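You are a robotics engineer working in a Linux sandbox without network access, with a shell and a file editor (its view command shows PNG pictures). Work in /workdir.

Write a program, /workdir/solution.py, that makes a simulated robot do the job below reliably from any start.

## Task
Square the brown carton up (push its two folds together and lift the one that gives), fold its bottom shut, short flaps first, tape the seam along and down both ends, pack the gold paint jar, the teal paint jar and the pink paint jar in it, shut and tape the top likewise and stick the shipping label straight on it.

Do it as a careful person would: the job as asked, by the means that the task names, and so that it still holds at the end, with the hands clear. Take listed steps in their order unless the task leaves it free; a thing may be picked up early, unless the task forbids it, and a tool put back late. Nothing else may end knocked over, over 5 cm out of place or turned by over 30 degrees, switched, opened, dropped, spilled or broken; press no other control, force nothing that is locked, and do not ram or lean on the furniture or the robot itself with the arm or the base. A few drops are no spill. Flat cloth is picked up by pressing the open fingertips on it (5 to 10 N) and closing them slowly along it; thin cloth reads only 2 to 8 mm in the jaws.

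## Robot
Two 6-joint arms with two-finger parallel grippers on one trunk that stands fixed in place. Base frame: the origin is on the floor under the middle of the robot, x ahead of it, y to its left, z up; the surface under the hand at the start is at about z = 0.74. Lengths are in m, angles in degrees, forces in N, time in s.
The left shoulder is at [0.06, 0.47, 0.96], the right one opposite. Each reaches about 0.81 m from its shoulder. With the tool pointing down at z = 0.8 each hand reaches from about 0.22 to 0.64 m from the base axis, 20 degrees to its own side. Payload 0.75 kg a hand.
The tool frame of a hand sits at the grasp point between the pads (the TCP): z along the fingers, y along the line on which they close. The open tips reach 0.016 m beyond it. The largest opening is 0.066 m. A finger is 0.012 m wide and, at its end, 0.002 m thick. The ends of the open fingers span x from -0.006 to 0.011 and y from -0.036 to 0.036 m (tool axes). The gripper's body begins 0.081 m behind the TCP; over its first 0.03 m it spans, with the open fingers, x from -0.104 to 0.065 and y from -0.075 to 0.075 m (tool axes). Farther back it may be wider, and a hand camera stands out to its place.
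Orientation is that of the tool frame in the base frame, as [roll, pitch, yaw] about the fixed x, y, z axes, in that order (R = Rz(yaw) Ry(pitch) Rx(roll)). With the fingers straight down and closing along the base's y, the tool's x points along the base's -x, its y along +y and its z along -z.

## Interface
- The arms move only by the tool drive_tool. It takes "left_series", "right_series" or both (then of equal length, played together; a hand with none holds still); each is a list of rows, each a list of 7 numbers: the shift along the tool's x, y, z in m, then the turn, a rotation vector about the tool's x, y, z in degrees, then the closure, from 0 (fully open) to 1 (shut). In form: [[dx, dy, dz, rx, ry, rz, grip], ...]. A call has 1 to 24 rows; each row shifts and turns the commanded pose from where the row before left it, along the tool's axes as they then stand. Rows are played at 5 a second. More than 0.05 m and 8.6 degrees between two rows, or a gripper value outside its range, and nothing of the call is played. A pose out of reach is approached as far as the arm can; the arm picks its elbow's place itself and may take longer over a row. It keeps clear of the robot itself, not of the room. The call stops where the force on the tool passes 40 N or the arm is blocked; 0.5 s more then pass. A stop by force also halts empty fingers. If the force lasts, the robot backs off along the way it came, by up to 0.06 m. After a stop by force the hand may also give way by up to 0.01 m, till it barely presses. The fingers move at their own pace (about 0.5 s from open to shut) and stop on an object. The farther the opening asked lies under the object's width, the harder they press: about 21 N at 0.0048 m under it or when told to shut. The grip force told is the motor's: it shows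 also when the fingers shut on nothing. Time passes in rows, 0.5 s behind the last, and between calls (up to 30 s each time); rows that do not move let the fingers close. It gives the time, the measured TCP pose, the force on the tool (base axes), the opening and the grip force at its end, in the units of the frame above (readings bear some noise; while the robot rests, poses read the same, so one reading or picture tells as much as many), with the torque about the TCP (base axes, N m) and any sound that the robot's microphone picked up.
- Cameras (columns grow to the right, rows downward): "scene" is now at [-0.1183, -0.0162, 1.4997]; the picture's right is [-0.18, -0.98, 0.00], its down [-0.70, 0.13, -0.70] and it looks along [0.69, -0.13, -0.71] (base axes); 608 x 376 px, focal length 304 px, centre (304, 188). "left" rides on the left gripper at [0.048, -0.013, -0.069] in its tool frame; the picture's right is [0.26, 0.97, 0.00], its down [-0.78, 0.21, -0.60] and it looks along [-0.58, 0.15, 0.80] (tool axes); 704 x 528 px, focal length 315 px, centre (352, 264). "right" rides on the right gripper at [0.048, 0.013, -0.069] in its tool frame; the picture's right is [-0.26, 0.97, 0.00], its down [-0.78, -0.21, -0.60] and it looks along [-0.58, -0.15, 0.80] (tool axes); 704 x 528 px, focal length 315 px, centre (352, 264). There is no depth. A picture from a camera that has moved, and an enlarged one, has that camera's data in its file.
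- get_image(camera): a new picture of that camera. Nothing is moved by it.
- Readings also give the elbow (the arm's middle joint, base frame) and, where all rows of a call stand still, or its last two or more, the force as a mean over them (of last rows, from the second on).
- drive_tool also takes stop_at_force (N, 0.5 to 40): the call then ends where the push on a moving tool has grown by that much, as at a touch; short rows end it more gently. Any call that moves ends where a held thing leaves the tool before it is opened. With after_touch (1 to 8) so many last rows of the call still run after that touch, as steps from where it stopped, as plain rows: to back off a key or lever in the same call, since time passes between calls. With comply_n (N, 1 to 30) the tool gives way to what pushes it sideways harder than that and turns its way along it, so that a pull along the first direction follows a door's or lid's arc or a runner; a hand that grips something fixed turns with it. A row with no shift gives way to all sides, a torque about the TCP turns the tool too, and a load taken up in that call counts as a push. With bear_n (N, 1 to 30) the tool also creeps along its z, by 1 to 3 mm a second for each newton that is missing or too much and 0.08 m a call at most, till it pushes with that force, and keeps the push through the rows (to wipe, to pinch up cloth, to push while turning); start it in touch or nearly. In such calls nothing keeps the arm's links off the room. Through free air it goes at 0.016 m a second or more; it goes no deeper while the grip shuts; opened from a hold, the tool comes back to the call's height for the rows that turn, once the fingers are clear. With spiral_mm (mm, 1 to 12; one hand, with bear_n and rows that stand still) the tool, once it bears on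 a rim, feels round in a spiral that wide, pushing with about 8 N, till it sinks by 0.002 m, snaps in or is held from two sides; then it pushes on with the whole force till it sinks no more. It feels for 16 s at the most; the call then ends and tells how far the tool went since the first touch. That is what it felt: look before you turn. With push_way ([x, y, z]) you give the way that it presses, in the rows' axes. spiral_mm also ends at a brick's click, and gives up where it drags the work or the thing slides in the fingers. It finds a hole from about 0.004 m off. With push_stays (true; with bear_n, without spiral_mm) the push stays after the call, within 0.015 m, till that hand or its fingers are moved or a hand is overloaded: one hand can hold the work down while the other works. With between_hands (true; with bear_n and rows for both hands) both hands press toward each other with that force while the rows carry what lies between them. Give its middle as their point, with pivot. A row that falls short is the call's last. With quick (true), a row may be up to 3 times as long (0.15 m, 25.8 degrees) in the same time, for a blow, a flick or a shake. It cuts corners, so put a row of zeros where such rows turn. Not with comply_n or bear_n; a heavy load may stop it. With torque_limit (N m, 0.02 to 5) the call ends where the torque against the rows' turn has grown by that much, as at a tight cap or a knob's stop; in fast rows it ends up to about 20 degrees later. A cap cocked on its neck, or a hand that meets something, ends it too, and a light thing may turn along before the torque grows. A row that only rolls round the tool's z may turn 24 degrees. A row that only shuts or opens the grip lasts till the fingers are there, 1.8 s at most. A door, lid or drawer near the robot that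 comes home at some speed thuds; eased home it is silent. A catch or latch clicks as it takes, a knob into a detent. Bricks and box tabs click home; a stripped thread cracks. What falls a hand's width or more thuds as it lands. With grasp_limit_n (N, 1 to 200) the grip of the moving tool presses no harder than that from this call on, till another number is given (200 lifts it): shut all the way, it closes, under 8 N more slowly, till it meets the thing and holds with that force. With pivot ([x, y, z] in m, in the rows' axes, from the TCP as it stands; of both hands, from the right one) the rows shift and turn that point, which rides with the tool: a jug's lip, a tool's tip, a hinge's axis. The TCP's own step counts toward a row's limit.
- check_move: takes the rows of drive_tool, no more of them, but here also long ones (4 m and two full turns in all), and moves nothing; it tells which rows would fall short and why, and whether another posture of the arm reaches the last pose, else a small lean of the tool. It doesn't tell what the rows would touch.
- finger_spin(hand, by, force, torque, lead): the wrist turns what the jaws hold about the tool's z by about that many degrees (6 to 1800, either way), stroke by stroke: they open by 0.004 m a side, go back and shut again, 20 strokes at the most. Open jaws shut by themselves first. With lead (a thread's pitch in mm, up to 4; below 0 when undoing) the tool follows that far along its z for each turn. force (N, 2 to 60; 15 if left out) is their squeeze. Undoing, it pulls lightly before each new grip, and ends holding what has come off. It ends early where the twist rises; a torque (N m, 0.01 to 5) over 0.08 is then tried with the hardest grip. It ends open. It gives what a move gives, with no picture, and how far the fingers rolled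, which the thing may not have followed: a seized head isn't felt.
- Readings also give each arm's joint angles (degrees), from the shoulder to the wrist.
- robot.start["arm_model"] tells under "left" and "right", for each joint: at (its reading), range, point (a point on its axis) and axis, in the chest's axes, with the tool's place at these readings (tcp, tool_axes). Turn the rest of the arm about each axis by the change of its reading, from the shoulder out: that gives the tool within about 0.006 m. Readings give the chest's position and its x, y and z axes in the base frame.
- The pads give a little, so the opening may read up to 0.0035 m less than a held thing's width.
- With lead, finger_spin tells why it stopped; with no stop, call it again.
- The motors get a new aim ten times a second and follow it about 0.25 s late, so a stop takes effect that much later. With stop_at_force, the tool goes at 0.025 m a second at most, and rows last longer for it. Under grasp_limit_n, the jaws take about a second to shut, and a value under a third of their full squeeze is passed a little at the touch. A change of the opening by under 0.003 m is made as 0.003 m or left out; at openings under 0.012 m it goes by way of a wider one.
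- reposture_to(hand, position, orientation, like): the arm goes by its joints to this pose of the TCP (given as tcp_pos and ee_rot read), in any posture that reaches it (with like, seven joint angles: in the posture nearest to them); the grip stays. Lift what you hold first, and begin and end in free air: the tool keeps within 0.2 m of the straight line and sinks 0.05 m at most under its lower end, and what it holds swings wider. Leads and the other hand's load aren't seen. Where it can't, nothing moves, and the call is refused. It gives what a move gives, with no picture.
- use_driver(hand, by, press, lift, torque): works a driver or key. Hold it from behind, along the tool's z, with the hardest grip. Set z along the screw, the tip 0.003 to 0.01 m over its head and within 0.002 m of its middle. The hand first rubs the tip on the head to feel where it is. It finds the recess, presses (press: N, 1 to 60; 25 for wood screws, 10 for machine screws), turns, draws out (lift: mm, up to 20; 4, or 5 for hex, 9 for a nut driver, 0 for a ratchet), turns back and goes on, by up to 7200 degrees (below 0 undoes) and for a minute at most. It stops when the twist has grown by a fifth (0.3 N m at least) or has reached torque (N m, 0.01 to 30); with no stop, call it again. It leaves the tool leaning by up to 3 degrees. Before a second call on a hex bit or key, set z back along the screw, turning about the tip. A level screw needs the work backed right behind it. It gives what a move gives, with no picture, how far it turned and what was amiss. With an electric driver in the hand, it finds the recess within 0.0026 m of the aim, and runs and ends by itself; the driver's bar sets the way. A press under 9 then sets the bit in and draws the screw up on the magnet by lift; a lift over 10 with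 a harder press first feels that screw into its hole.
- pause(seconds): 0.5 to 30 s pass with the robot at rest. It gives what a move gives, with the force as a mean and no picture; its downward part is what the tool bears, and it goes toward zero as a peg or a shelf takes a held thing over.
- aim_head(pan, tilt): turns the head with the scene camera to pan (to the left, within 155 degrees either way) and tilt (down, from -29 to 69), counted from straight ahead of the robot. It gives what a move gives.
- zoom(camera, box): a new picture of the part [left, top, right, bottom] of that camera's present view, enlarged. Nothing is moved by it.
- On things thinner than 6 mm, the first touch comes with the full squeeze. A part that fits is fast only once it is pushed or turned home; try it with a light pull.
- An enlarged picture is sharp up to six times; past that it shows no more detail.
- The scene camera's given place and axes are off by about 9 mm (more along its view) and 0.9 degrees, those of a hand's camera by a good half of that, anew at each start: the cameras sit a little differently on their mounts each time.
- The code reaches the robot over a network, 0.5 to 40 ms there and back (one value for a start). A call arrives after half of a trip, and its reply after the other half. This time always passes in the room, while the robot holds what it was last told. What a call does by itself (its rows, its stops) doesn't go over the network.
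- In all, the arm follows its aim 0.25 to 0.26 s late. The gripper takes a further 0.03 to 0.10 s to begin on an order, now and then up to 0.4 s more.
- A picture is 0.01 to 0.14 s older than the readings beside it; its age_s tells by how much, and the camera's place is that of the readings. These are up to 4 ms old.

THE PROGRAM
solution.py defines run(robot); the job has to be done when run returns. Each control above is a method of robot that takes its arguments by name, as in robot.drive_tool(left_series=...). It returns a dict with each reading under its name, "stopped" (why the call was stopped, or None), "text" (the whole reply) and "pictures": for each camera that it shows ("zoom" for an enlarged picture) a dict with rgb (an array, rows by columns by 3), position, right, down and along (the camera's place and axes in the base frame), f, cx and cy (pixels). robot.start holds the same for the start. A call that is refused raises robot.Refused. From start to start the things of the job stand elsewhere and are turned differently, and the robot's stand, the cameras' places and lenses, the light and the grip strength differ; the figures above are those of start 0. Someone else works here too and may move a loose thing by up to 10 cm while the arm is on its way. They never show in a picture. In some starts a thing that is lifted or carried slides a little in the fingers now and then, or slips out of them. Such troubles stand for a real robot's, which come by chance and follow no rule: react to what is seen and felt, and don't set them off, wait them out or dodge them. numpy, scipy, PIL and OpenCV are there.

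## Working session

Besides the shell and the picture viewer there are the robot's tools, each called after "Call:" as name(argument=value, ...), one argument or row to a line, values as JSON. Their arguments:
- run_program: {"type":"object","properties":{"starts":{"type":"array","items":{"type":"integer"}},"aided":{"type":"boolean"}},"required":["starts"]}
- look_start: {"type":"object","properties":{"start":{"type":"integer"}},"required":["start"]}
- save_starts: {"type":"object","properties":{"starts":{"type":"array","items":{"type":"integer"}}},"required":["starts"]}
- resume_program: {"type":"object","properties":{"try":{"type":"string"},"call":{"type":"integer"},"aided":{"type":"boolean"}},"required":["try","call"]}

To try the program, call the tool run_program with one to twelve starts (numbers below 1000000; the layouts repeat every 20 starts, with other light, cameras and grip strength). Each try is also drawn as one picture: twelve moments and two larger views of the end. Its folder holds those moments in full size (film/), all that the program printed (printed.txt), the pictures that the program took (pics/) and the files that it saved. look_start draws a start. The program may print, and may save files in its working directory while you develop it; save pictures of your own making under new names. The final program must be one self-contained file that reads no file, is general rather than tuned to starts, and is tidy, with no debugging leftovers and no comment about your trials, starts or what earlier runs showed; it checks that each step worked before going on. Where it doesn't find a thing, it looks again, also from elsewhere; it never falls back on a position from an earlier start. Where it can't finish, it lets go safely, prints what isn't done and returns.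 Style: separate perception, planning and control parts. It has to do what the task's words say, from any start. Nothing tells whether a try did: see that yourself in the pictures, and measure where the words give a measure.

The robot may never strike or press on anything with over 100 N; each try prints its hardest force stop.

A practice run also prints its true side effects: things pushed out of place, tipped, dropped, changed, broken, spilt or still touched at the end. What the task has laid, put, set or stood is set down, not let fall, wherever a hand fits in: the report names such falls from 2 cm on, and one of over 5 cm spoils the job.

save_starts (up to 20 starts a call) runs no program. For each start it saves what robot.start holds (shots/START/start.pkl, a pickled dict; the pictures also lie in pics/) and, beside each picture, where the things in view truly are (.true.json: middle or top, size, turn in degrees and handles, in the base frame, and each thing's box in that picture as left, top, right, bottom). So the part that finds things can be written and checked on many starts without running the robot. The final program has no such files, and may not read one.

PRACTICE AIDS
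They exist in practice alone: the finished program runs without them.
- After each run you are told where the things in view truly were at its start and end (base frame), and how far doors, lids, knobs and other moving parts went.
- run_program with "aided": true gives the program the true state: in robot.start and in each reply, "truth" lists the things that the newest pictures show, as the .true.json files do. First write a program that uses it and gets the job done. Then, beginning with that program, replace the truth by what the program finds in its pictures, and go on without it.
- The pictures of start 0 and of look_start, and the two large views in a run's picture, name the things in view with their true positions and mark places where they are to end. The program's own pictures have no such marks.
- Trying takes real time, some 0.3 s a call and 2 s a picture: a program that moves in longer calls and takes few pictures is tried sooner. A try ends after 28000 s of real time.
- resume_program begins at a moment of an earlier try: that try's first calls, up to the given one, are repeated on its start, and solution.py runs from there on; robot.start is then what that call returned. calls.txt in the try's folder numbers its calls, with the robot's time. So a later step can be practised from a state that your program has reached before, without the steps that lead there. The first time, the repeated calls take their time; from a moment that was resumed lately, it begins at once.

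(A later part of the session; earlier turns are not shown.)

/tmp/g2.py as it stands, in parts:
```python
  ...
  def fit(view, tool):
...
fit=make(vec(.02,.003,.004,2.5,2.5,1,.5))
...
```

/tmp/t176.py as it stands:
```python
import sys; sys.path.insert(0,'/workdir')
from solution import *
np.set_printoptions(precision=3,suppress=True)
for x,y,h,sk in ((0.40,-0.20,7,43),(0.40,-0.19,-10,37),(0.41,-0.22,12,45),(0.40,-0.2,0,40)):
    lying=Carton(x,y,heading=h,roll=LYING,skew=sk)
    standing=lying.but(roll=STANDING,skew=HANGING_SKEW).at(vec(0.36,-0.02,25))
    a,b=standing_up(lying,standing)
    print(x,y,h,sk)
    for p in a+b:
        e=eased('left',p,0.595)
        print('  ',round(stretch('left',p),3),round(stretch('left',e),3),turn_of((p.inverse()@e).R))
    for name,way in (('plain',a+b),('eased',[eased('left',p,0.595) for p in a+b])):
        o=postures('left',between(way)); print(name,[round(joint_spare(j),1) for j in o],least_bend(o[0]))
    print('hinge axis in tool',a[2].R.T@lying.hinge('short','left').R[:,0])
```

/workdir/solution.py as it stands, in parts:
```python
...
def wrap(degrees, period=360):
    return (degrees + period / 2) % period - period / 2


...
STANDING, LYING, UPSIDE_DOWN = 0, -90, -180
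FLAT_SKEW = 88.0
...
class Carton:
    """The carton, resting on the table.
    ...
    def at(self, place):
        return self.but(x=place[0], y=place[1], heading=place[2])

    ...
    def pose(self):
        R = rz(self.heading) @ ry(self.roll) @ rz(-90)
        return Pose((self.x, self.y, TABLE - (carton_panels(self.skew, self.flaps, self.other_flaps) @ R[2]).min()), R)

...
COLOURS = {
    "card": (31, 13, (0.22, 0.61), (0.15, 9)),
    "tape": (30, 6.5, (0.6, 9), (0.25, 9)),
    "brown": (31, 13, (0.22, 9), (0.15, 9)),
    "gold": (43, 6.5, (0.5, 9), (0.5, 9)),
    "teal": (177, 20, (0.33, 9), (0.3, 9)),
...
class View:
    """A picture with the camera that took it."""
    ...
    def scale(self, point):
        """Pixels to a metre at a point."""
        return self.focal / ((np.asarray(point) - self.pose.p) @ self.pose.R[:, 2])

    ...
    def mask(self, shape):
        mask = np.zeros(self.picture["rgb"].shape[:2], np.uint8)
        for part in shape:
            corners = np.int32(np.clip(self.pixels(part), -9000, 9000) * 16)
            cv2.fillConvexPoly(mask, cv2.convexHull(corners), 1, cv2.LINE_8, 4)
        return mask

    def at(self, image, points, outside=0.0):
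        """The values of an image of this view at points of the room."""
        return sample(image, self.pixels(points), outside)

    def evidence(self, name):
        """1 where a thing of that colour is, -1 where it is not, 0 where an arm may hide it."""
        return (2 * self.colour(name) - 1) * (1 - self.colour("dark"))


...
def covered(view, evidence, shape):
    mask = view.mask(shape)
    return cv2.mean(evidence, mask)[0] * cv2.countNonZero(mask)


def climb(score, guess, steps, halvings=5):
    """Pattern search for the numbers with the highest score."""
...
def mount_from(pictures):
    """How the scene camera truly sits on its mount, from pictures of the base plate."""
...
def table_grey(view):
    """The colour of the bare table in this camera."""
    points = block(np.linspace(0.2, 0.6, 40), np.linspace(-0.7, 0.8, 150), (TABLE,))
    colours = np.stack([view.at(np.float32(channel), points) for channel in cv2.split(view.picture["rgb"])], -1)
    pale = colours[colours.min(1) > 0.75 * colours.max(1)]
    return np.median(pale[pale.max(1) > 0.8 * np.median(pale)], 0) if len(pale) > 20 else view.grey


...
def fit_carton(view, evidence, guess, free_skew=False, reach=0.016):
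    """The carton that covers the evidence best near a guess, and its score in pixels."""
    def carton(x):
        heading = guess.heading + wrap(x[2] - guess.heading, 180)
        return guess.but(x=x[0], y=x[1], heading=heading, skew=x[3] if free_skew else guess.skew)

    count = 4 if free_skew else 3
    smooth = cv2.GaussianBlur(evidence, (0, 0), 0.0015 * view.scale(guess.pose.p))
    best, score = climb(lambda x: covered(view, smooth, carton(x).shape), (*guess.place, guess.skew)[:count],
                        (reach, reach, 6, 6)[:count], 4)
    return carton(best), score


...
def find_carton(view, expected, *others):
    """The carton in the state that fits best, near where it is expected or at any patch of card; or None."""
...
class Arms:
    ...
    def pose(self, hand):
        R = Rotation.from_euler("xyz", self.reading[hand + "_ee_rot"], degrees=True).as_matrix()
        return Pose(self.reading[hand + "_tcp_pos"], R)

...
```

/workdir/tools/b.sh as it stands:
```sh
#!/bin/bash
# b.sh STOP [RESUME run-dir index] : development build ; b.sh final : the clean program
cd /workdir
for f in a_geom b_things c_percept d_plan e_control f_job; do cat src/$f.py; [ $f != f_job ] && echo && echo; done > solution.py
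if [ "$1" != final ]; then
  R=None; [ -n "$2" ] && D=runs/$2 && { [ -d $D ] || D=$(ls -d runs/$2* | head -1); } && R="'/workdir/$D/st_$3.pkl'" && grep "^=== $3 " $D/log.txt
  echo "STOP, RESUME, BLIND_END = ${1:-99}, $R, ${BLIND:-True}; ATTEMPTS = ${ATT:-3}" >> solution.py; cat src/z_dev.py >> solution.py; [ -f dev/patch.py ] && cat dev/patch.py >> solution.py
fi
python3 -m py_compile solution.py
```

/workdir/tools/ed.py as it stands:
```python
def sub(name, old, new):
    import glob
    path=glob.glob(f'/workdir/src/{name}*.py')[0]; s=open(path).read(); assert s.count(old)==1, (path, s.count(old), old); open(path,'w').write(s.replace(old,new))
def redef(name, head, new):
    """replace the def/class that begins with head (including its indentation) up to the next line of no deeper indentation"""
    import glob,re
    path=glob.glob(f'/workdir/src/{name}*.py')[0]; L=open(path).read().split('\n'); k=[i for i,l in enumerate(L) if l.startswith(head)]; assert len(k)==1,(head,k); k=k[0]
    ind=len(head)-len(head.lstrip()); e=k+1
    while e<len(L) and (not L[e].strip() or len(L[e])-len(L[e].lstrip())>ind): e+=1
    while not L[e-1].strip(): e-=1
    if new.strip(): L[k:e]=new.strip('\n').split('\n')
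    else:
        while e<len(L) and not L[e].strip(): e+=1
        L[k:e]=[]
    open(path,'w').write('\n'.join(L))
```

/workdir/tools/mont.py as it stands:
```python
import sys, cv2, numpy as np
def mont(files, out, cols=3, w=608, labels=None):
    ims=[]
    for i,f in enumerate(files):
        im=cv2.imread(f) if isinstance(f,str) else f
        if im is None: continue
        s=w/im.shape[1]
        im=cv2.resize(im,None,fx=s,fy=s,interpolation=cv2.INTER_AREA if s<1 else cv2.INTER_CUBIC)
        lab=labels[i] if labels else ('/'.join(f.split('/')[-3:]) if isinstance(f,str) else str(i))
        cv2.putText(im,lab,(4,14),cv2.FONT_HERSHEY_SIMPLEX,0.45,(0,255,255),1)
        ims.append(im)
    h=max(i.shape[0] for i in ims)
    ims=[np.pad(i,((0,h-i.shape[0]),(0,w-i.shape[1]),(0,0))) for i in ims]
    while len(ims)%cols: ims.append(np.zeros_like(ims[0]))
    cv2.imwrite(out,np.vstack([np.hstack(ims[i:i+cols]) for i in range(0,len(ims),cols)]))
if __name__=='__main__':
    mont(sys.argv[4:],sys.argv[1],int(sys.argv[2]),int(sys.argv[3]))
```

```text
truly, parts that move: brown carton left wall turns from 90 (shut) to 0 (open) degrees: 2 at the start, 2 to 132.5 on the way, 89.9 at the end; brown carton left top flap turns from 90 (shut) to 0 (open) degrees: 0 at the start, -8.6 to 170.8 on the way, 102.7 at the end; brown carton front top flap turns from 90 (shut) to 0 (open) degrees: 0 at the start, -1.4 to 91.3 on the way, 91.1 at the end; brown carton back wall turns from 90 (shut) to 0 (open) degrees: 178 at the start, 47.5 to 178 on the way, 90.1 at the end; brown carton back top flap turns from 90 (shut) to 0 (open) degrees: 0 at the start, 0 to 91 on the way, 90.5 at the end; brown carton left bottom flap turns from 90 (shut) to 0 (open) degrees: 0 at the start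, -8.9 to 172 on the way, 98.5 at the end; brown carton front bottom flap turns from 90 (shut) to 0 (open) degrees: 0 at the start, 0 to 90.9 on the way, 90 at the end; brown carton back bottom flap turns from 90 (shut) to 0 (open) degrees: 0 at the start, 0 to 91.1 on the way, 90 at the end
The carton is packed, taped and labelled.

start 193: the program ran to its end; ended at 1185 s after 664 calls; force stops 0; side effects: none; picture: runs/126_start193/film.png
truly, at the start (base frame, m): brown carton middle [0.478, -0.125, 0.742], turned -90.0 degrees; gold paint jar middle [0.353, 0.177, 0.772], turned 94.0 degrees; brown carton inside top [0.436, -0.125, 0.818], turned -90.0 degrees; teal paint jar middle [0.439, 0.2, 0.772], turned -26.0 degrees; pink paint jar middle [0.432, 0.059, 0.772], turned 178.0 degrees; shipping label middle [0.62, 0.13, 0.815], turned -90.0 degrees; purple t-shirt middle [0.449, 0.353, 0.761], its own corners (two of the hem, then the upper outer ends) [[0.406, 0.345, 0.745], [0.392, 0.372, 0.742], [0.435, 0.308, 0.741], [0.392, 0.426, 0.741]], the middle of its top edge [0.488, 0.342, 0.746], 27% lying open; brown carton left bottom flap middle [0.396, -0.09, 0.748], turned to 0.0 degrees (shut 90.0, open 0.0); brown carton front bottom flap middle [0.392, -0.125, 0.742], turned to 0.0 degrees (shut 90.0, open 0.0); label feeder middle [0.646, 0.13, 0.777], turned -90.0 degrees; brown carton back bottom flap middle [0.392, -0.275, 0.751], turned to 0.0 degrees (shut 90.0, open 0.0); brown carton left wall middle [0.478, -0.09, 0.748], turned to 2.0 degrees (shut 90.0, open 0.0); brown carton back wall middle [0.478, -0.275, 0.751], turned to 178.0 degrees (shut 90.0, open 0.0); brown carton left top flap middle [0.56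, -0.09, 0.748], turned to 0.0 degrees (shut 90.0, open 0.0); brown carton front top flap middle [0.564, -0.125, 0.742], turned to 0.0 degrees (shut 90.0, open 0.0); brown carton back top flap middle [0.564, -0.275, 0.751], turned to 0.0 degrees (shut 90.0, open 0.0)
truly, at the end (base frame, m): brown carton middle [0.433, -0.039, 0.79], turned -32.0 degrees; gold paint jar middle [0.414, -0.058, 0.776], turned 143.0 degrees; teal paint jar middle [0.355, -0.141, 0.775], turned 45.0 degrees; pink paint jar middle [0.392, -0.11, 0.775], turned -97.0 degrees; shipping label middle [0.399, -0.074, 0.841], turned -121.0 degrees
truly, parts that move: brown carton left bottom flap turns from 90 (shut) to 0 (open) degrees: 0 at the start, -8.1 to 172 on the way, 90.8 at the end; brown carton front bottom flap turns from 90 (shut) to 0 (open) degrees: 0 at the start, -1.3 to 90.2 on the way, 89.9 at the end; brown carton back bottom flap turns from 90 (shut) to 0 (open) degrees: 0 at the start, -1.5 to 90.5 on the way, 89.9 at the end; brown carton left wall turns from 90 (shut) to 0 (open) degrees: 2 at the start, 2 to 131.2 on the way, 92 at the end; brown carton back wall turns from 90 (shut) to 0 (open) degrees: 178 at the start, 48.8 to 178 on the way, 88 at the end; brown carton left top flap turns from 90 (shut) to 0 (open) degrees: 0 at the start, -8.8 to 172 on the way, 90.6 at the end; brown carton front top flap turns from 90 (shut) to 0 (open) degrees: 0 at the start, -1.3 to 90.4 on the way, 90.3 at the end; brown carton back top flap turns from 90 (shut) to 0 (open) degrees: 0 at the start, -0.3 to 90.1 on the way, 89.3 at the end
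The carton is packed, taped and labelled.

start 194: the program ran to its end; ended at 1227 s after 678 calls; force stops 0; side effects: none; picture: runs/126_start194/film.png
truly, at the start (base frame, m): brown carton middle [0.378, -0.125, 0.742], turned -90.0 degrees; gold paint jar middle [0.285, 0.065, 0.772], turned -83.0 degrees; brown carton inside top [0.336, -0.125, 0.818], turned -90.0 degrees; teal paint jar middle [0.323, 0.197, 0.772], turned 6.0 degrees; pink paint jar middle [0.405, 0.152, 0.772], turned 20.0 degrees; shipping label middle [0.52, 0.13, 0.815], turned -90.0 degrees; purple t-shirt middle [0.349, 0.353, 0.761], its own corners (two of the hem, then the upper outer ends) [[0.306, 0.345, 0.745], [0.292, 0.372, 0.742], [0.335, 0.308, 0.741], [0.292, 0.426, 0.741]], the middle of its top edge [0.388, 0.342, 0.746], 27% lying open; brown carton left wall middle [0.378, -0.09, 0.748], turned to 2.0 degrees (shut 90.0, open 0.0); brown carton left bottom flap middle [0.296, -0.09, 0.748], turned to 0.0 degrees (shut 90.0, open 0.0); brown carton front bottom flap middle [0.292, -0.125, 0.742], turned to 0.0 degrees (shut 90.0, open 0.0); brown carton left top flap middle [0.46, -0.09, 0.748], turned to 0.0 degrees (shut 90.0, open 0.0); label feeder middle [0.546, 0.13, 0.777], turned -90.0 degrees; brown carton front top flap middle [0.464, -0.125, 0.742], turned to 0.0 degrees (shut 90.0, open 0.0); folded teal t-shirt middle [0.6, 0.371, 0.77], turned -89.0 degrees; brown carton back wall middle [0.378, -0.275, 0.751], turned to 178.0 degrees (shut 90.0, open 0.0); brown carton back bottom flap middle [0.292, -0.275, 0.751], turned to 0.0 degrees (shut 90.0, open 0.0)
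truly, at the end (base frame, m): brown carton middle [0.414, -0.051, 0.79], turned -38.0 degrees; teal paint jar middle [0.333, -0.149, 0.775], turned 63.0 degrees; pink paint jar middle [0.374, -0.123, 0.775], turned 79.0 degrees; shipping label middle [0.38, -0.085, 0.841], turned -126.0 degrees
truly, parts that move: brown carton left wall turns from 90 (shut) to 0 (open) degrees: 2 at the start, 2 to 133.5 on the way, 88.8 at the end; brown carton left bottom flap turns from 90 (shut) to 0 (open) degrees: 0 at the start, -10.5 to 172 on the way, 98.3 at the end; brown carton front bottom flap turns from 90 (shut) to 0 (open) degrees: 0 at the start, 0 to 90.7 on the way, 89.9 at the end; brown carton left top flap turns from 90 (shut) to 0 (open) degrees: 0 at the start, -9.5 to 149.4 on the way, 89.9 at the end; brown carton front top flap turns from 90 (shut) to 0 (open) degrees: 0 at the start, -2.6 to 90.4 on the way, 90.3 at the end; brown carton back wall turns from 90 (shut) to 0 (open) degrees: 178 at the start, 46.5 to 178 on the way, 91.2 at the end; brown carton back bottom flap turns from 90 (shut) to 0 (open) degrees: 0 at the start, 0 to 91.3 on the way, 89.9 at the end; brown carton back top flap turns from 90 (shut) to 0 (open) degrees: 0 at the start, -0.7 to 89.8 on the way, 89.2 at the end
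The carton is packed, taped and labelled.

start 195: the program ran to its end; ended at 244 s after 114 calls; force stops 0; side effects: none; picture: runs/126_start195/film.png
truly, at the start (base frame, m): brown carton middle [0.376, -0.257, 0.742], turned -94.0 degrees; gold paint jar middle [0.358, -0.051, 0.772], turned -14.0 degrees; brown carton inside top [0.334, -0.255, 0.818], turned -94.0 degrees; teal paint jar middle [0.417, 0.106, 0.772], turned 7.0 degrees; pink paint jar middle [0.443, -0.056, 0.772], turned 131.0 degrees; shipping label middle [0.587, 0.065, 0.815], turned -83.0 degrees; brown carton left wall middle [0.378, -0.222, 0.748], turned to 2.0 degrees (shut 90.0, open 0.0); brown carton left bottom flap middle [0.296, -0.217, 0.748], turned to 0.0 degrees (shut 90.0, open 0.0); brown carton front bottom flap middle [0.29, -0.252, 0.742], turned to 0.0 degrees (shut 90.0, open 0.0); brown carton left top flap middle [0.46, -0.227, 0.748], turned to 0.0 degrees (shut 90.0, open 0.0); brown carton front top flap middle [0.462, -0.263, 0.742], turned to 0.0 degrees (shut 90.0, open 0.0); brown carton back wall middle [0.367, -0.407, 0.751], turned to 178.0 degrees (shut 90.0, open 0.0); brown carton back bottom flap middle [0.28, -0.401, 0.751], turned to 0.0 degrees (shut 90.0, open 0.0); brown carton back top flap middle [0.453, -0.412, 0.751], turned to 0.0 degrees (shut 90.0, open 0.0); purple t-shirt middle [0.399, 0.253, 0.761], its own corners (two of the hem, then the upper outer ends) [[0.356, 0.245, 0.745], [0.342, 0.272, 0.742], [0.385, 0.208, 0.741], [0.342, 0.327, 0.741]], the middle of its top edge [0.438, 0.242, 0.746], 27% lying open; carton leaflet middle [0.678, -0.278, 0.873], turned -89.0 degrees
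truly, at the end (base frame, m): brown carton middle [0.376, -0.257, 0.742], turned -94.0 degrees; gold paint jar middle [0.371, 0.443, 0.772], turned 41.0 degrees; brown carton inside top [0.334, -0.255, 0.818], turned -94.0 degrees; teal paint jar middle [0.372, 0.543, 0.772], turned 65.0 degrees; pink paint jar middle [0.474, 0.446, 0.772], turned -178.0 degrees; shipping label middle [0.587, 0.065, 0.815], turned -83.0 degrees
truly, parts that move: brown carton left wall turns from 90 (shut) to 0 (open) degrees: 2 at the start, 2 to 2 on the way, 2 at the end; brown carton left bottom flap turns from 90 (shut) to 0 (open) degrees: 0 at the start, 0 to 0 on the way, 0 at the end; brown carton front bottom flap turns from 90 (shut) to 0 (open) degrees: 0 at the start, 0 to 0 on the way, 0 at the end; brown carton left top flap turns from 90 (shut) to 0 (open) degrees: 0 at the start, 0 to 0 on the way, 0 at the end; brown carton front top flap turns from 90 (shut) to 0 (open) degrees: 0 at the start, 0 to 0 on the way, 0 at the end; brown carton back wall turns from 90 (shut) to 0 (open) degrees: 178 at the start, 178 to 178 on the way, 178 at the end; brown carton back bottom flap turns from 90 (shut) to 0 (open) degrees: 0 at the start, 0 to 0 on the way, 0 at the end; brown carton back top flap turns from 90 (shut) to 0 (open) degrees: 0 at the start, 0 to 0 on the way, 0 at the end
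Trying to open the carton: the carton was moved.
Trying to open the carton: the carton was moved.
Trying to open the carton: the carton was moved.
Trying to open the carton: the carton was moved.
Not done: open the carton, stand the carton up, square the carton, fold the bottom's short flaps, shut and tape the bottom, tip the carton on its side, stand the carton on its bottom, pack the gold jar, pack the teal jar, pack the pink jar, set the carton for taping, fold the top's short flaps, shut and tape the top, stick the label on, leave the tape gun in its place.

start 196: the program ran to its end; ended at 1330 s after 706 calls; force stops 0; side effects: order gun on the floor; picture: runs/126_start196/film.png
truly, at the start (base frame, m): brown carton middle [0.423, -0.154, 0.742], turned -86.0 degrees; gold paint jar middle [0.369, 0.004, 0.772], turned 89.0 degrees; brown carton inside top [0.381, -0.157, 0.818], turned -86.0 degrees; teal paint jar middle [0.344, 0.15, 0.772], turned 21.0 degrees; pink paint jar middle [0.433, 0.094, 0.772], turned 138.0 degrees; shipping label middle [0.628, 0.066, 0.815], turned -110.0 degrees; brown carton left bottom flap middle [0.338, -0.125, 0.748], turned to 0.0 degrees (shut 90.0, open 0.0); brown carton left wall middle [0.421, -0.119, 0.748], turned to 2.0 degrees (shut 90.0, open 0.0); brown carton front bottom flap middle [0.337, -0.16, 0.742], turned to 0.0 degrees (shut 90.0, open 0.0); purple t-shirt middle [0.399, 0.303, 0.761], its own corners (two of the hem, then the upper outer ends) [[0.356, 0.295, 0.745], [0.342, 0.322, 0.742], [0.385, 0.258, 0.741], [0.342, 0.376, 0.741]], the middle of its top edge [0.438, 0.292, 0.746], 27% lying open; brown carton left top flap middle [0.503, -0.114, 0.748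], turned to 0.0 degrees (shut 90.0, open 0.0); brown carton back bottom flap middle [0.347, -0.309, 0.751], turned to 0.0 degrees (shut 90.0, open 0.0); brown carton back wall middle [0.433, -0.304, 0.751], turned to 178.0 degrees (shut 90.0, open 0.0); brown carton front top flap middle [0.509, -0.148, 0.742], turned to 0.0 degrees (shut 90.0, open 0.0); brown carton back top flap middle [0.519, -0.298, 0.751], turned to 0.0 degrees (shut 90.0, open 0.0); carton leaflet middle [0.688, -0.251, 0.873], turned -92.0 degrees
truly, at the end (base frame, m): brown carton middle [0.423, -0.061, 0.79], turned -33.0 degrees; gold paint jar middle [0.4, -0.079, 0.775], turned 178.0 degrees; teal paint jar middle [0.344, -0.159, 0.775], turned 84.0 degrees; pink paint jar middle [0.381, -0.123, 0.776], turned -153.0 degrees; shipping label middle [0.628, 0.066, 0.815], turned -110.0 degrees
truly, parts that move: brown carton left bottom flap turns from 90 (shut) to 0 (open) degrees: 0 at the start, -7.7 to 172 on the way, 89.7 at the end; brown carton left wall turns from 90 (shut) to 0 (open) degrees: 2 at the start, 2 to 131.4 on the way, 92.4 at the end; brown carton front bottom flap turns from 90 (shut) to 0 (open) degrees: 0 at the start, -1.5 to 90.4 on the way, 90 at the end; brown carton left top flap turns from 90 (shut) to 0 (open) degrees: 0 at the start, -8.2 to 171.4 on the way, 100.6 at the end; brown carton back bottom flap turns from 90 (shut) to 0 (open) degrees: 0 at the start, -1.2 to 90.4 on the way, 90 at the end; brown carton back wall turns from 90 (shut) to 0 (open) degrees: 178 at the start, 48.6 to 178 on the way, 87.6 at the end; brown carton front top flap turns from 90 (shut) to 0 (open) degrees: 0 at the start, -3.5 to 90.6 on the way, 90.6 at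 the end; brown carton back top flap turns from 90 (shut) to 0 (open) degrees: 0 at the start, -1.4 to 90.6 on the way, 90.5 at the end
Trying to move the teal jar aside: the jar is not in the hand.
Trying to shut and tape the top: the tape did not stick to the far wall.
Trying to shut and tape the top: the tape gun is not in the hand.
Trying to shut and tape the top: the tape gun is not to be seen.
Trying to shut and tape the top: the tape gun is not to be seen.
Not done: shut and tape the top, stick the label on, leave the tape gun in its place.

start 197: the program ran to its end; ended at 1218 s after 680 calls; force stops 0; side effects: none; picture: runs/126_start197/film.png
truly, at the start (base frame, m): brown carton middle [0.423, -0.124, 0.742], turned -101.0 degrees; gold paint jar middle [0.38, 0.093, 0.772], turned -106.0 degrees; brown carton inside top [0.382, -0.116, 0.818], turned -101.0 degrees; teal paint jar middle [0.482, 0.119, 0.772], turned -28.0 degrees; pink paint jar middle [0.42, 0.202, 0.772], turned 53.0 degrees; shipping label middle [0.6, 0.162, 0.815], turned -101.0 degrees; brown carton left bottom flap middle [0.349, -0.074, 0.748], turned to 0.0 degrees (shut 90.0, open 0.0); brown carton front bottom flap middle [0.338, -0.108, 0.742], turned to 0.0 degrees (shut 90.0, open 0.0); brown carton left wall middle [0.43, -0.089, 0.748], turned to 2.0 degrees (shut 90.0, open 0.0); brown carton back bottom flap middle [0.31, -0.255, 0.751], turned to 0.0 degrees (shut 90.0, open 0.0); brown carton back wall middle [0.395, -0.271, 0.751], turned to 178.0 degrees (shut 90.0, open 0.0); brown carton left top flap middle [0.511, -0.105, 0.748], turned to 0.0 degrees (shut 90.0, open 0.0); brown carton front top flap middle [0.508,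 -0.14, 0.742], turned to 0.0 degrees (shut 90.0, open 0.0); brown carton back top flap middle [0.48, -0.287, 0.751], turned to 0.0 degrees (shut 90.0, open 0.0); purple t-shirt middle [0.399, 0.403, 0.761], its own corners (two of the hem, then the upper outer ends) [[0.356, 0.395, 0.745], [0.342, 0.422, 0.742], [0.385, 0.358, 0.741], [0.342, 0.476, 0.741]], the middle of its top edge [0.438, 0.392, 0.746], 27% lying open; carton leaflet middle [0.674, -0.144, 0.873], turned -89.0 degrees
truly, at the end (base frame, m): brown carton middle [0.436, -0.049, 0.79], turned -37.0 degrees; gold paint jar middle [0.42, -0.069, 0.776], turned -121.0 degrees; teal paint jar middle [0.353, -0.146, 0.775], turned 35.0 degrees; pink paint jar middle [0.389, -0.115, 0.775], turned 118.0 degrees; shipping label middle [0.401, -0.085, 0.84], turned -126.0 degrees
truly, parts that move: brown carton left bottom flap turns from 90 (shut) to 0 (open) degrees: 0 at the start, -9.2 to 172 on the way, 91.3 at the end; brown carton front bottom flap turns from 90 (shut) to 0 (open) degrees: 0 at the start, 0 to 90.5 on the way, 89.9 at the end; brown carton left wall turns from 90 (shut) to 0 (open) degrees: 2 at the start, 2 to 134.2 on the way, 91.5 at the end; brown carton back bottom flap turns from 90 (shut) to 0 (open) degrees: 0 at the start, 0 to 90.3 on the way, 89.9 at the end; brown carton back wall turns from 90 (shut) to 0 (open) degrees: 178 at the start, 45.8 to 178 on the way, 88.5 at the end; brown carton left top flap turns from 90 (shut) to 0 (open) degrees: 0 at the start, -7.9 to 172 on the way, 91.7 at the end; brown carton front top flap turns from 90 (shut) to 0 (open) degrees: 0 at the start, -0.3 to 90.4 on the way, 90.3 at the end; brown carton back top flap turns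 from 90 (shut) to 0 (open) degrees: 0 at the start, -0.5 to 90.4 on the way, 89.7 at the end
Trying to square the carton: the carton is not square.
Trying to pack the teal jar: the jar was moved.
The carton is packed, taped and labelled.
```

```bash
cd /workdir; nproc; for d in runs/126_start* runs/125_start*; do echo $d $(stat -c %w $d | cut -c12-19) $(stat -c %y $d/solution.py | cut -c12-19) $(stat -c %y $(ls $d/pics/*.png | head -1) | cut -c12-19) $(stat -c %y $d/film.png | cut -c12-19); done; ls runs/126_start195/pics | grep png | tr '\n' ' '; echo; ls runs/126_start196/pics | grep png | tail -24| tr '\n' ' '; P=runs/126_start195/pics; python3 tools/mont.py /tmp/m195.png 4 400 $(ls $P/*.png | tail -8) $(ls runs/126_start196/pics/*.png | tail -28 | head -16)
```

```text
2
runs/126_start186 05:28:01 05:28:01 00:00:00 00:00:00
runs/126_start187 05:28:00 05:28:00 00:00:00 00:00:00
runs/126_start188 05:29:05 05:29:05 00:00:00 00:00:00
runs/126_start189 05:28:30 05:28:30 00:00:00 00:00:00
runs/126_start190 05:28:32 05:28:32 00:00:00 00:00:00
runs/126_start191 05:28:29 05:28:29 00:00:00 00:00:00
runs/126_start192 05:27:59 05:27:59 00:00:00 00:00:00
runs/126_start193 05:28:00 05:28:01 00:00:00 00:00:00
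runs/126_start194 05:28:26 05:28:26 00:00:00 00:00:00
runs/126_start195 05:29:07 05:29:07 00:00:00 00:00:00
runs/126_start196 05:28:59 05:28:59 00:00:00 00:00:00
runs/126_start197 05:29:05 05:29:05 00:00:00 00:00:00
runs/125_start173 04:42:38 04:42:38 00:00:00 00:00:00
runs/125_start174 04:43:27 04:43:27 00:00:00 00:00:00
runs/125_start175 04:43:01 04:43:01 00:00:00 00:00:00
runs/125_start176 04:43:31 04:43:31 00:00:00 00:00:00
runs/125_start177 04:43:28 04:43:28 00:00:00 00:00:00
runs/125_start178 04:43:01 04:43:01 00:00:00 00:00:00
runs/125_start179 04:43:01 04:43:01 00:00:00 00:00:00
runs/125_start180 04:42:39 04:42:39 00:00:00 00:00:00
runs/125_start181 04:43:03 04:43:03 00:00:00 00:00:00
runs/125_start182 04:42:38 04:42:38 00:00:00 00:00:00
runs/125_start183 04:42:39 04:42:39 00:00:00 00:00:00
runs/125_start184 04:43:28 04:43:28 00:00:00 00:00:00
000_left.png 000_right.png 000_scene.png 006_scene.png 008_scene.png 010_scene.png 012_scene.png 014_scene.png 016_scene.png 018_zoom.png 020_zoom.png 022_zoom.png 027_left.png 039_zoom.png 044_left.png 055_zoom.png 060_left.png 071_zoom.png 073_zoom.png 081_zoom.png 091_zoom.png 097_zoom.png 108_zoom.png 114_zoom.png 124_zoom.png 130_zoom.png 
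607_zoom.png 609_zoom.png 614_zoom.png 623_zoom.png 625_zoom.png 630_zoom.png 639_zoom.png 642_zoom.png 652_zoom.png 679_zoom.png 702_zoom.png 707_zoom.png 716_zoom.png 718_scene.png 720_scene.png 722_scene.png 724_right.png 734_zoom.png 739_zoom.png 747_zoom.png 749_scene.png 751_scene.png 753_scene.png 755_right.png 
```

View /tmp/m195.png

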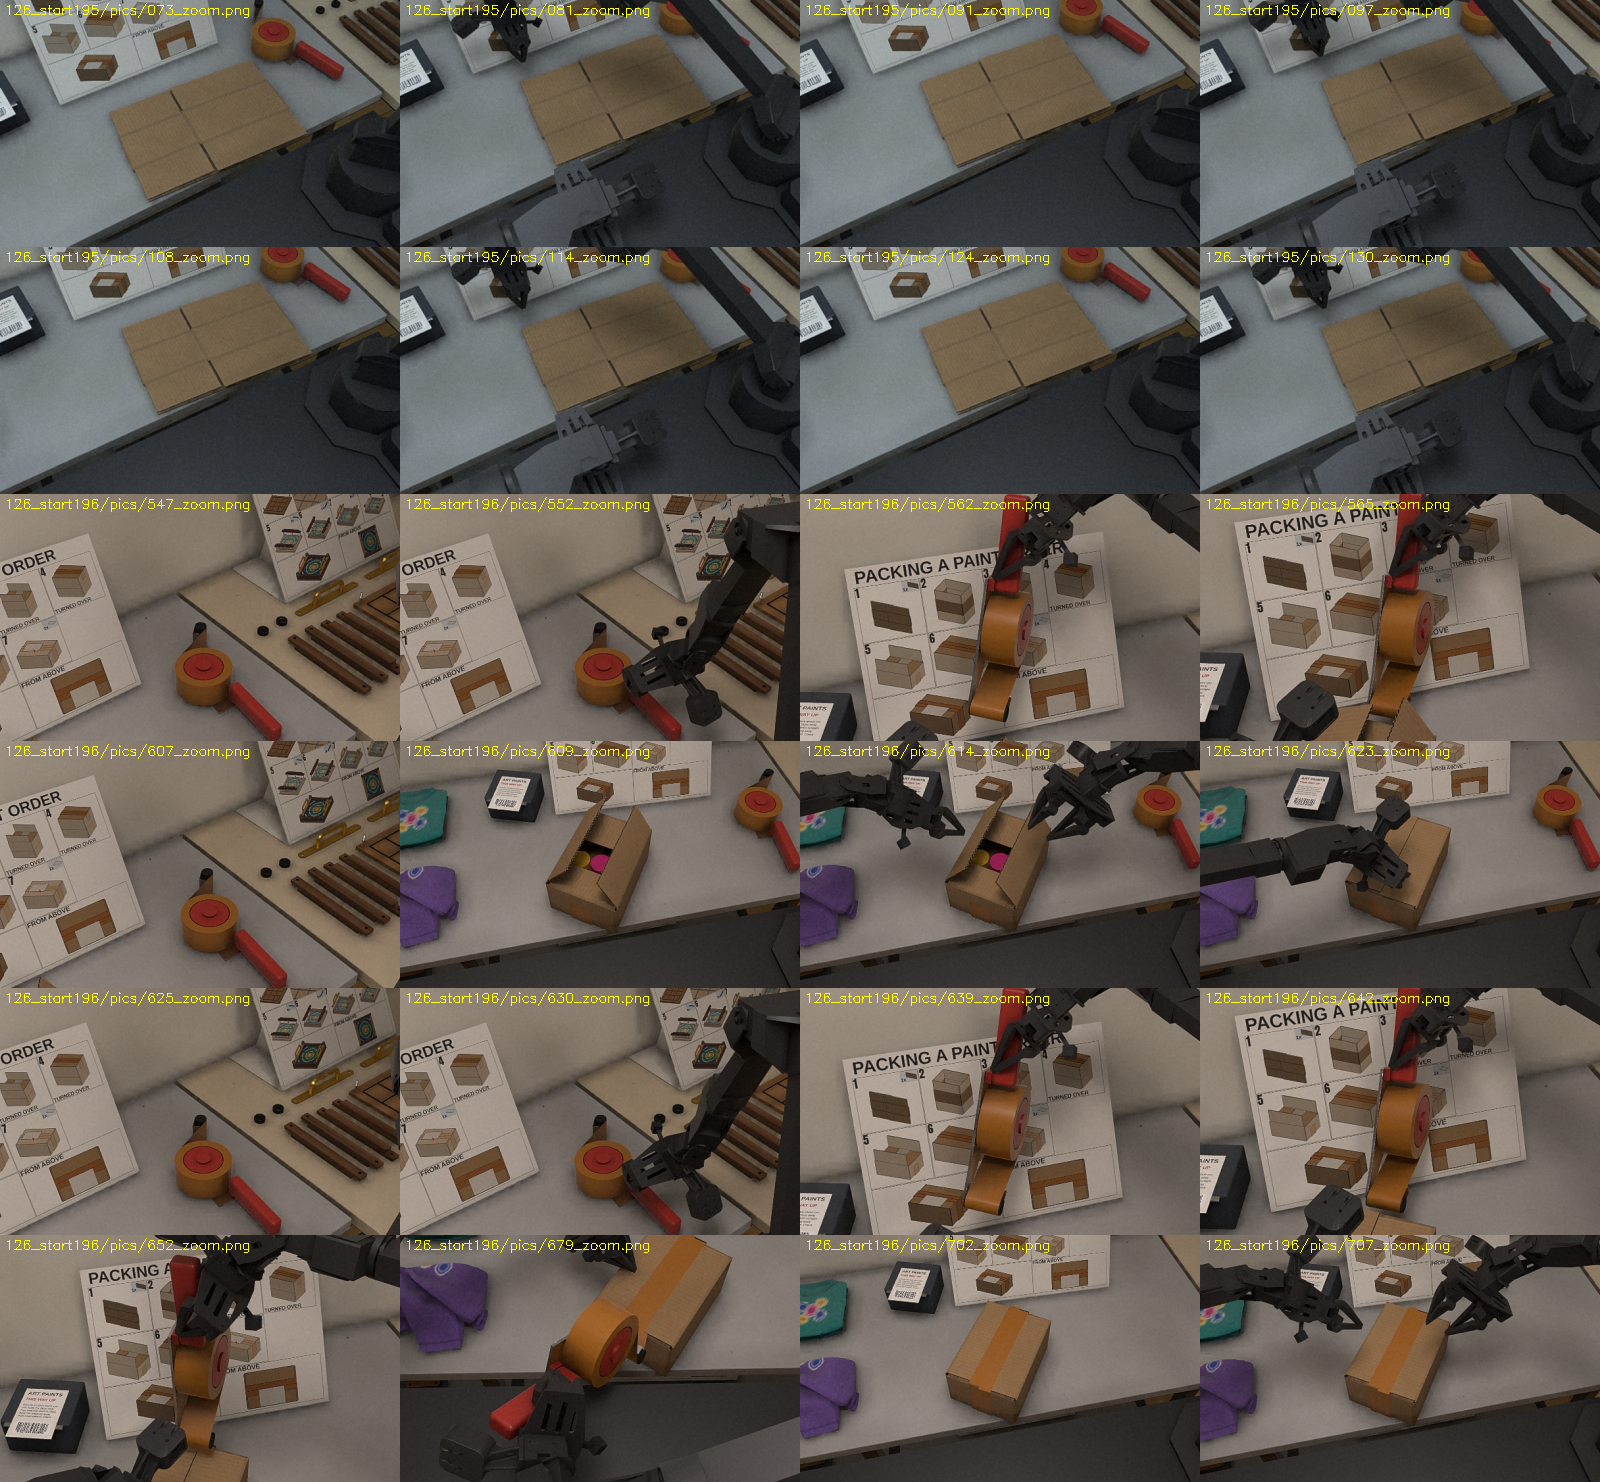

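```bash
cd /workdir; sed -n '/def evidence/,/^def fit_carton/p' src/c_percept.py | head -90; sed -n '/^class Eyes/,$p' src/c_percept.py; tail -75 runs/126_start196/calls.txt | tr '\n' ';'; cat /tmp/t176.py >/dev/null; ls tools/common.py; sed -n 1,40p tools/common.py
```

```text
    def evidence(self, name):
        """1 where a thing of that colour is, -1 where it is not, 0 where an arm may hide it."""
        return (2 * self.colour(name) - 1) * (1 - self.colour("dark"))


def sample(image, pixels, outside=0.0):
    return ndimage.map_coordinates(image, [pixels[..., 1], pixels[..., 0]], order=1, cval=outside)


def covered(view, evidence, shape):
    mask = view.mask(shape)
    return cv2.mean(evidence, mask)[0] * cv2.countNonZero(mask)


def climb(score, guess, steps, halvings=5):
    """Pattern search for the numbers with the highest score."""
    best, steps = vec(*guess), vec(*steps)
    top = score(best)
    ways = list(np.eye(len(best)))
    ways += [a + sign * b for k, a in enumerate(ways) for b in ways[:k] for sign in (1, -1)]
    for _ in range(halvings + 1):
        for _ in range(12):
            before = top
            for way in ways:
                for sign in (1, -1):
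                    while (tried := score(best + sign * way * steps)) > top:
                        best, top = best + sign * way * steps, tried
            if top == before:
                break
        steps = steps / 2
    return best, top


def filled(view, name, shape):
    """The share of a shape's unhidden part that has the colour."""
    mask = view.mask(shape)
    return cv2.mean(view.colour(name), mask)[0] / max(1e-3, cv2.mean(1 - view.colour("dark") * (1 - view.colour(name)), mask)[0])


# ----- the cameras' mounts and colours ----------------------------------------------------------------

def plate_edges():
    """Points on the rear and side edges of the robot's own base plate, and the ways out from them."""
    rear = [((PLATE_REAR, y, PLATE_TOP), (-1, 0, 0)) for y in np.linspace(-0.585, 0.585, 70)]
    sides = [((x, s * PLATE_SIDE, PLATE_TOP), (0, s, 0)) for x in np.linspace(-0.23, -0.08, 25) for s in (1, -1)]
    return (np.array(column, float) for column in zip(*rear, *sides))


def edges_seen(view, reach):
    """The plate's edge points that show as a step from dark to bright, with their pixels and normals."""
    points, ways = plate_edges()
    pixels = view.pixels(points)
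    along = view.pixels(points + 0.001 * np.cross(UP, ways)) - pixels
    along /= np.linalg.norm(along, axis=1, keepdims=True) + 1e-9
    normal = along[:, ::-1] * (-1, 1)
    offsets = np.arange(-reach, reach + 0.1, 0.25)
    across = pixels[:, None] + offsets[:, None] * normal[:, None]
    bright = np.float32(view.picture["rgb"].max(2))
    profile = np.mean([sample(bright, across + k * along[:, None], np.nan) for k in (-1, 0, 1)], 0)
    slope = ndimage.gaussian_filter1d(profile, 3, axis=1, order=1, mode="nearest")
    found = []
    for k in np.flatnonzero(np.isfinite(profile).all(1)):
        peak = slope[k].argmax()
        if 8 <= peak < len(offsets) - 8 and profile[k, peak + 8] > 1.4 * profile[k, peak - 8]:
            before, top, after = slope[k, peak - 1:peak + 2]
            offset = offsets[peak] + 0.125 * (before - after) / (before - 2 * top + after - 1e-9)
            found.append((*points[k], *(pixels[k] + offset * normal[k]), *normal[k]))
    return np.reshape(found, (-1, 7))


def mount_from(pictures):
    """How the scene camera truly sits on its mount, from pictures of the base plate."""
    usual = vec(0.006, 0.006, 0.009, 0.6, 0.6, 0.6)
    numbers = np.zeros(6)

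    def mount(x):
        return Pose(x[:3], turn(x[3:]))

    for reach in (16, 7, 4):
        seen = [edges_seen(View(picture, mount(numbers)), reach * picture["f"] / 250) for picture in pictures]

        def misses(x):
            gaps = [np.sum((View(picture, mount(x)).pixels(rows[:, :3]) - rows[:, 3:5]) * rows[:, 5:], 1)
                    for picture, rows in zip(pictures, seen)]
            return np.concatenate([*gaps, 0.25 * x / usual])

        numbers = optimize.least_squares(misses, numbers, loss="cauchy", f_scale=reach / 10, x_scale=usual).x
    return mount(numbers)


class Eyes:
    """Takes the pictures."""

    HEAD, NECK = vec(-0.207, 0, 1.49), 0.083
    SECTORS = ((0, 52), (-30, 52), (30, 52))

    def __init__(self, robot):
        self.robot, self.mount, self.grey, self.last = robot, Pose((0, 0, 0)), 128.0, None
        self.hand_greys = {hand: table_grey(View(robot.start["pictures"][hand])) for hand in HANDS}

    def picture(self, camera):
        return self.robot.get_image(camera=camera)["pictures"][camera]

    def wide(self, pan, tilt):
        self.robot.aim_head(pan=pan, tilt=tilt)
        self.last = View(self.picture("scene"), self.mount, self.grey)
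        return self.last

    def calibrate(self):
        self.mount = mount_from([self.wide(pan, 66).picture for pan in (-130, -70, 70, 130)])
        self.grey = table_grey(self.wide(*self.SECTORS[0]))
        return View(self.last.picture, self.mount, self.grey)

    def close_up(self, point, radius):
        """An enlarged view of what lies within the radius of the point."""
        way = point - self.HEAD
        out = norm(way[:2]) - self.NECK
        self.robot.aim_head(pan=float(atan(way[1], way[0])), tilt=float(min(69, atan(-way[2], out))))
        middle = self.last.size / 2
        half = middle * min(1, radius * self.last.focal / np.hypot(out, way[2]) / middle[1])
        box = [int(round(edge)) for edge in (*(middle - half), *(middle + half))]
        return View(self.robot.zoom(camera="scene", box=box)["pictures"]["zoom"], self.mount, self.grey)

    def from_hand(self, hand):
        return View(self.picture(hand), grey=self.hand_greys[hand])

    def past_open_fingers(self, tool):
        """The left hand's view, true to its fingers."""
        view = self.from_hand("left")
        first = View(self.robot.start["pictures"]["left"], grey=view.grey)
        return View(view.picture, hand_mount_from(view, first, tool), view.grey)

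    def find(self, finder, radius, near=None):
        """What the finder makes of a close look: near a point first, then wherever a wide look shows the thing."""
        found = None if near is None else finder(self.close_up(near, radius))
        if found is not None and norm((found.p - near)[:2]) < radius / 3:
            return found
        for sector in self.SECTORS:
            found = found or finder(self.wide(*sector))
            if found is not None and (found := finder(self.close_up(found.p, radius))) is not None:
                return found
        return None
632 1184.1 s drive_tool;633 1188.5 s drive_tool;634 1190.7 s drive_tool;635 1196.0 s drive_tool;636 1197.4 s drive_tool;637 1198.1 s reposture_to;638 1202.1 s drive_tool;639 1205.8 s drive_tool;640 1206.5 s drive_tool;641 1207.5 s drive_tool;642 1209.2 s drive_tool;643 1211.4 s drive_tool;644 1212.2 s reposture_to;645 1213.3 s aim_head;646 1213.4 s zoom;647 1219.1 s drive_tool;648 1222.9 s drive_tool;649 1224.1 s drive_tool;650 1225.1 s aim_head;651 1225.2 s zoom;652 1230.2 s drive_tool;653 1233.8 s drive_tool;654 1235.9 s drive_tool;655 1237.7 s drive_tool;656 1241.8 s drive_tool;657 1242.6 s reposture_to;658 1243.7 s aim_head;659 1243.7 s zoom;660 1245.0 s aim_head;661 1245.0 s get_image;662 1246.5 s aim_head;663 1246.6 s get_image;664 1248.5 s aim_head;665 1248.5 s get_image;666 1253.8 s drive_tool;667 1253.9 s get_image;668 1257.4 s drive_tool;669 1258.2 s reposture_to;670 1259.8 s drive_tool;671 1260.9 s drive_tool;672 1262.7 s drive_tool;673 1268.0 s drive_tool;674 1270.4 s drive_tool;675 1271.2 s reposture_to;676 1272.7 s aim_head;677 1272.7 s zoom;678 1278.3 s drive_tool;679 1281.1 s drive_tool;680 1282.2 s drive_tool;681 1283.2 s aim_head;682 1283.3 s zoom;683 1288.3 s drive_tool;684 1291.9 s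 drive_tool;685 1294.0 s drive_tool;686 1295.8 s drive_tool;687 1299.9 s drive_tool;688 1300.7 s reposture_to;689 1301.8 s aim_head;690 1301.8 s zoom;691 1303.1 s aim_head;692 1303.1 s get_image;693 1304.7 s aim_head;694 1304.7 s get_image;695 1306.7 s aim_head;696 1306.8 s get_image;697 1312.0 s drive_tool;698 1312.1 s get_image;699 1315.9 s drive_tool;700 1316.7 s reposture_to;701 1318.2 s drive_tool;702 1319.3 s drive_tool;703 1321.1 s drive_tool;704 1326.5 s drive_tool;705 1328.8 s drive_tool;706 1329.6 s reposture_to;tools/common.py
import os,sys,json,glob,pickle
_cwd=os.getcwd(); os.chdir('/tmp'); exec(open('/workdir/dev/lib.py').read()); os.chdir(_cwd)
sys.path.insert(0,'/workdir/tools')
from mont import mont
def load(f):
    p={k:(np.array(v) if isinstance(v,list) else v) for k,v in json.load(open(f[:-4]+'.json')).items()}
    p['rgb']=cv2.imread(f)[:,:,::-1].copy(); return p
def rect(p,O,yaw,z,xr,yr,res,grid=0.01):
    xs=np.arange(xr[0],xr[1],res); ys=np.arange(yr[1],yr[0],-res)
    X,Y=np.meshgrid(xs,ys); P=np.stack([X,Y,0*X],-1)@Rz(yaw).T+A(O[0],O[1],z)
    uv=proj(p,P).astype(np.float32)-0.5
    im=cv2.remap(p['rgb'][:,:,::-1].copy(),uv[...,0],uv[...,1],cv2.INTER_CUBIC)
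    if grid:
        for gx in np.arange(np.ceil(xr[0]/grid),xr[1]/grid):
            for gy in np.arange(np.ceil(yr[0]/grid),yr[1]/grid):
                c=(int((gx*grid-xr[0])/res),int((yr[1]-gy*grid)/res)); big=gx%5==0 and gy%5==0
                cv2.circle(im,c,2 if big else 1,(0,255,0) if big else (255,255,0),-1)
                if big: cv2.putText(im,f'{gx*grid:.2f},{gy*grid:.2f}',(c[0]+3,c[1]-3),0,0.35,(0,255,0),1)
    return im
```

```bash
cd /workdir; cat > /tmp/t195.py <<'E'
import sys,json; sys.path.insert(0,'/workdir')
from solution import *
def load(f):
    p={k:(np.array(v) if isinstance(v,list) else v) for k,v in json.load(open(f[:-4]+'.json')).items()}
    p['rgb']=cv2.imread(f)[:,:,::-1].copy(); return p
P='/workdir/runs/126_start195/pics/'
mount=mount_from([load(P+f'{k:03d}_scene.png') for k in (6,8,10,12)])
grey=table_grey(View(load(P+'014_scene.png'),mount))
v=View(load(P+'091_zoom.png'),mount,grey); c=find_carton(v,Carton(0.37,-0.32,-4,roll=LYING,skew=FLAT_SKEW)); print(c.place)
w=View(load(P+'097_zoom.png'),mount,grey); e=w.evidence('brown'); f,s=fit_carton(w,e,c); print(f.place,s,covered(w,e,f.shape),covered(w,e,c.shape),w.mask(c.shape).sum())
for d in ((0.02,0,0),(0,0.02,0),(0,-0.02,0),(0.04,0,0),(0,0.04,0),(0,-0.04,0)): print(d,covered(w,e,c.at(c.place+d).shape))
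print(COLOURS['brown'],COLOURS['dark'],COLOURS['card'])
cv2.imwrite('/tmp/ev.png',np.uint8(np.hstack([v.evidence('brown'),e])*127+128))
E
python3 /tmp/t195.py; for r in $(seq 100 126); do echo -n "$r:$(ls -d runs/${r}_* 2>/dev/null| wc -l)@$(stat -c %w $(ls -d runs/${r}_* | head -1) | cut -c12-16) "; done
```

```text
[ 0.371 -0.331 -4.   ]
[ 0.371 -0.331 -4.375] 32478.31286213093 32681.134410489874 32639.98258548003 33444
(0.02, 0, 0) 27980.091662343588
(0, 0.02, 0) 29152.43089991674
(0, -0.02, 0) 29443.618474203686
(0.04, 0, 0) 22745.85161181912
(0, 0.04, 0) 25380.96931803593
(0, -0.04, 0) 26237.791797877286
(31, 13, (0.22, 9), (0.15, 9)) (0, 999, (-9, 0.28), (-9, 0.6)) (31, 13, (0.22, 0.61), (0.15, 9))
100:1@17:36 101:1@17:55 102:10@18:19 103:12@19:30 104:12@20:23 105:1@21:24 106:1@21:49 107:1@21:57 108:12@22:03 109:1@22:49 110:12@22:53 111:12@23:48 112:12@00:56 113:1@01:41 114:1@01:57 115:1@02:01 116:1@02:06 117:12@02:11 118:1@02:54 119:1@03:03 120:1@03:11 121:12@03:22 122:1@04:01 123:1@04:15 124:1@04:37 125:12@04:42 126:12@05:28 
```

View /tmp/ev.png

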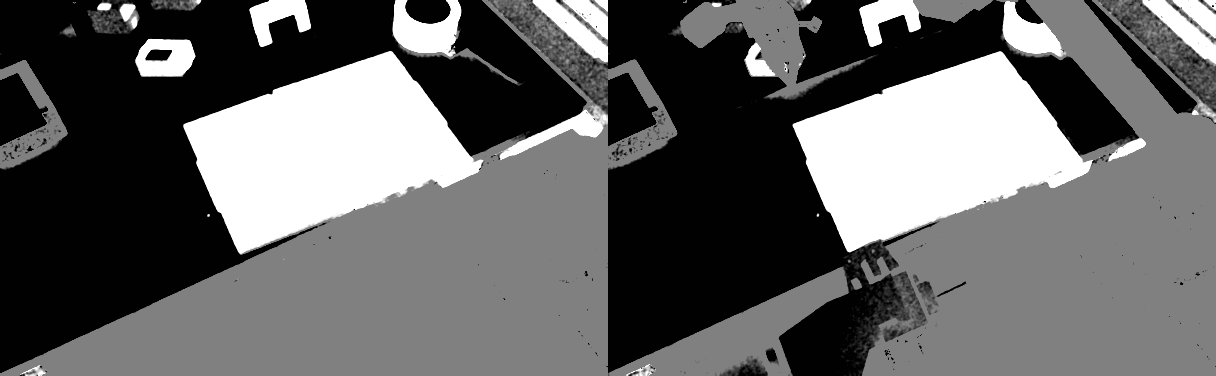

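```bash
cd /workdir; cat >> /tmp/t195.py <<'E'
for k in (71,73,91):
    print(k,find_carton(View(load(P+f'{k:03d}_zoom.png'),mount,grey),Carton(0.35,-0.1,roll=LYING,skew=FLAT_SKEW)).place)
E
python3 /tmp/t195.py | tail -3
cat > /tmp/e.py <<'E'
exec(open('tools/ed.py').read())
sub('c_','''    count = 4 if free_skew else 3
    smooth = cv2.GaussianBlur(evidence, (0, 0), 0.0015 * view.scale(guess.pose.p))
    best, score = climb(lambda x: covered(view, smooth, carton(x).shape), (*guess.place, guess.skew)[:count],
                        (reach, reach, 6, 6)[:count], 4)
''','''    def fit_from(point):
        return climb(lambda x: covered(view, smooth, carton(x).shape), (*point[:2], guess.heading, guess.skew)[:count],
                     (reach, reach, 6, 6)[:count], 4)

    count = 4 if free_skew else 3
    smooth = cv2.GaussianBlur(evidence, (0, 0), 0.0015 * view.scale(guess.pose.p))
    best, score = fit_from(guess.place)
    if abs(wrap(best[2] - guess.heading, 180)) > 30:  # a search from far off may end crosswise
        best, score = max((best, score), fit_from(best), key=lambda fit: fit[1])
''')
E
python3 /tmp/e.py; tools/b.sh final; python3 /tmp/t195.py | tail -3; cp solution.py /tmp/final_127.py
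```

```text
71 [ 0.36968855 -0.33046548 -4.5       ]
73 [ 0.312 -0.282 89.625]
91 [ 0.37013271 -0.33046467 -4.125     ]
71 [ 0.36968855 -0.33046548 -4.5       ]
73 [ 0.37  -0.331 -4.5  ]
91 [ 0.37013271 -0.33046467 -4.125     ]
```

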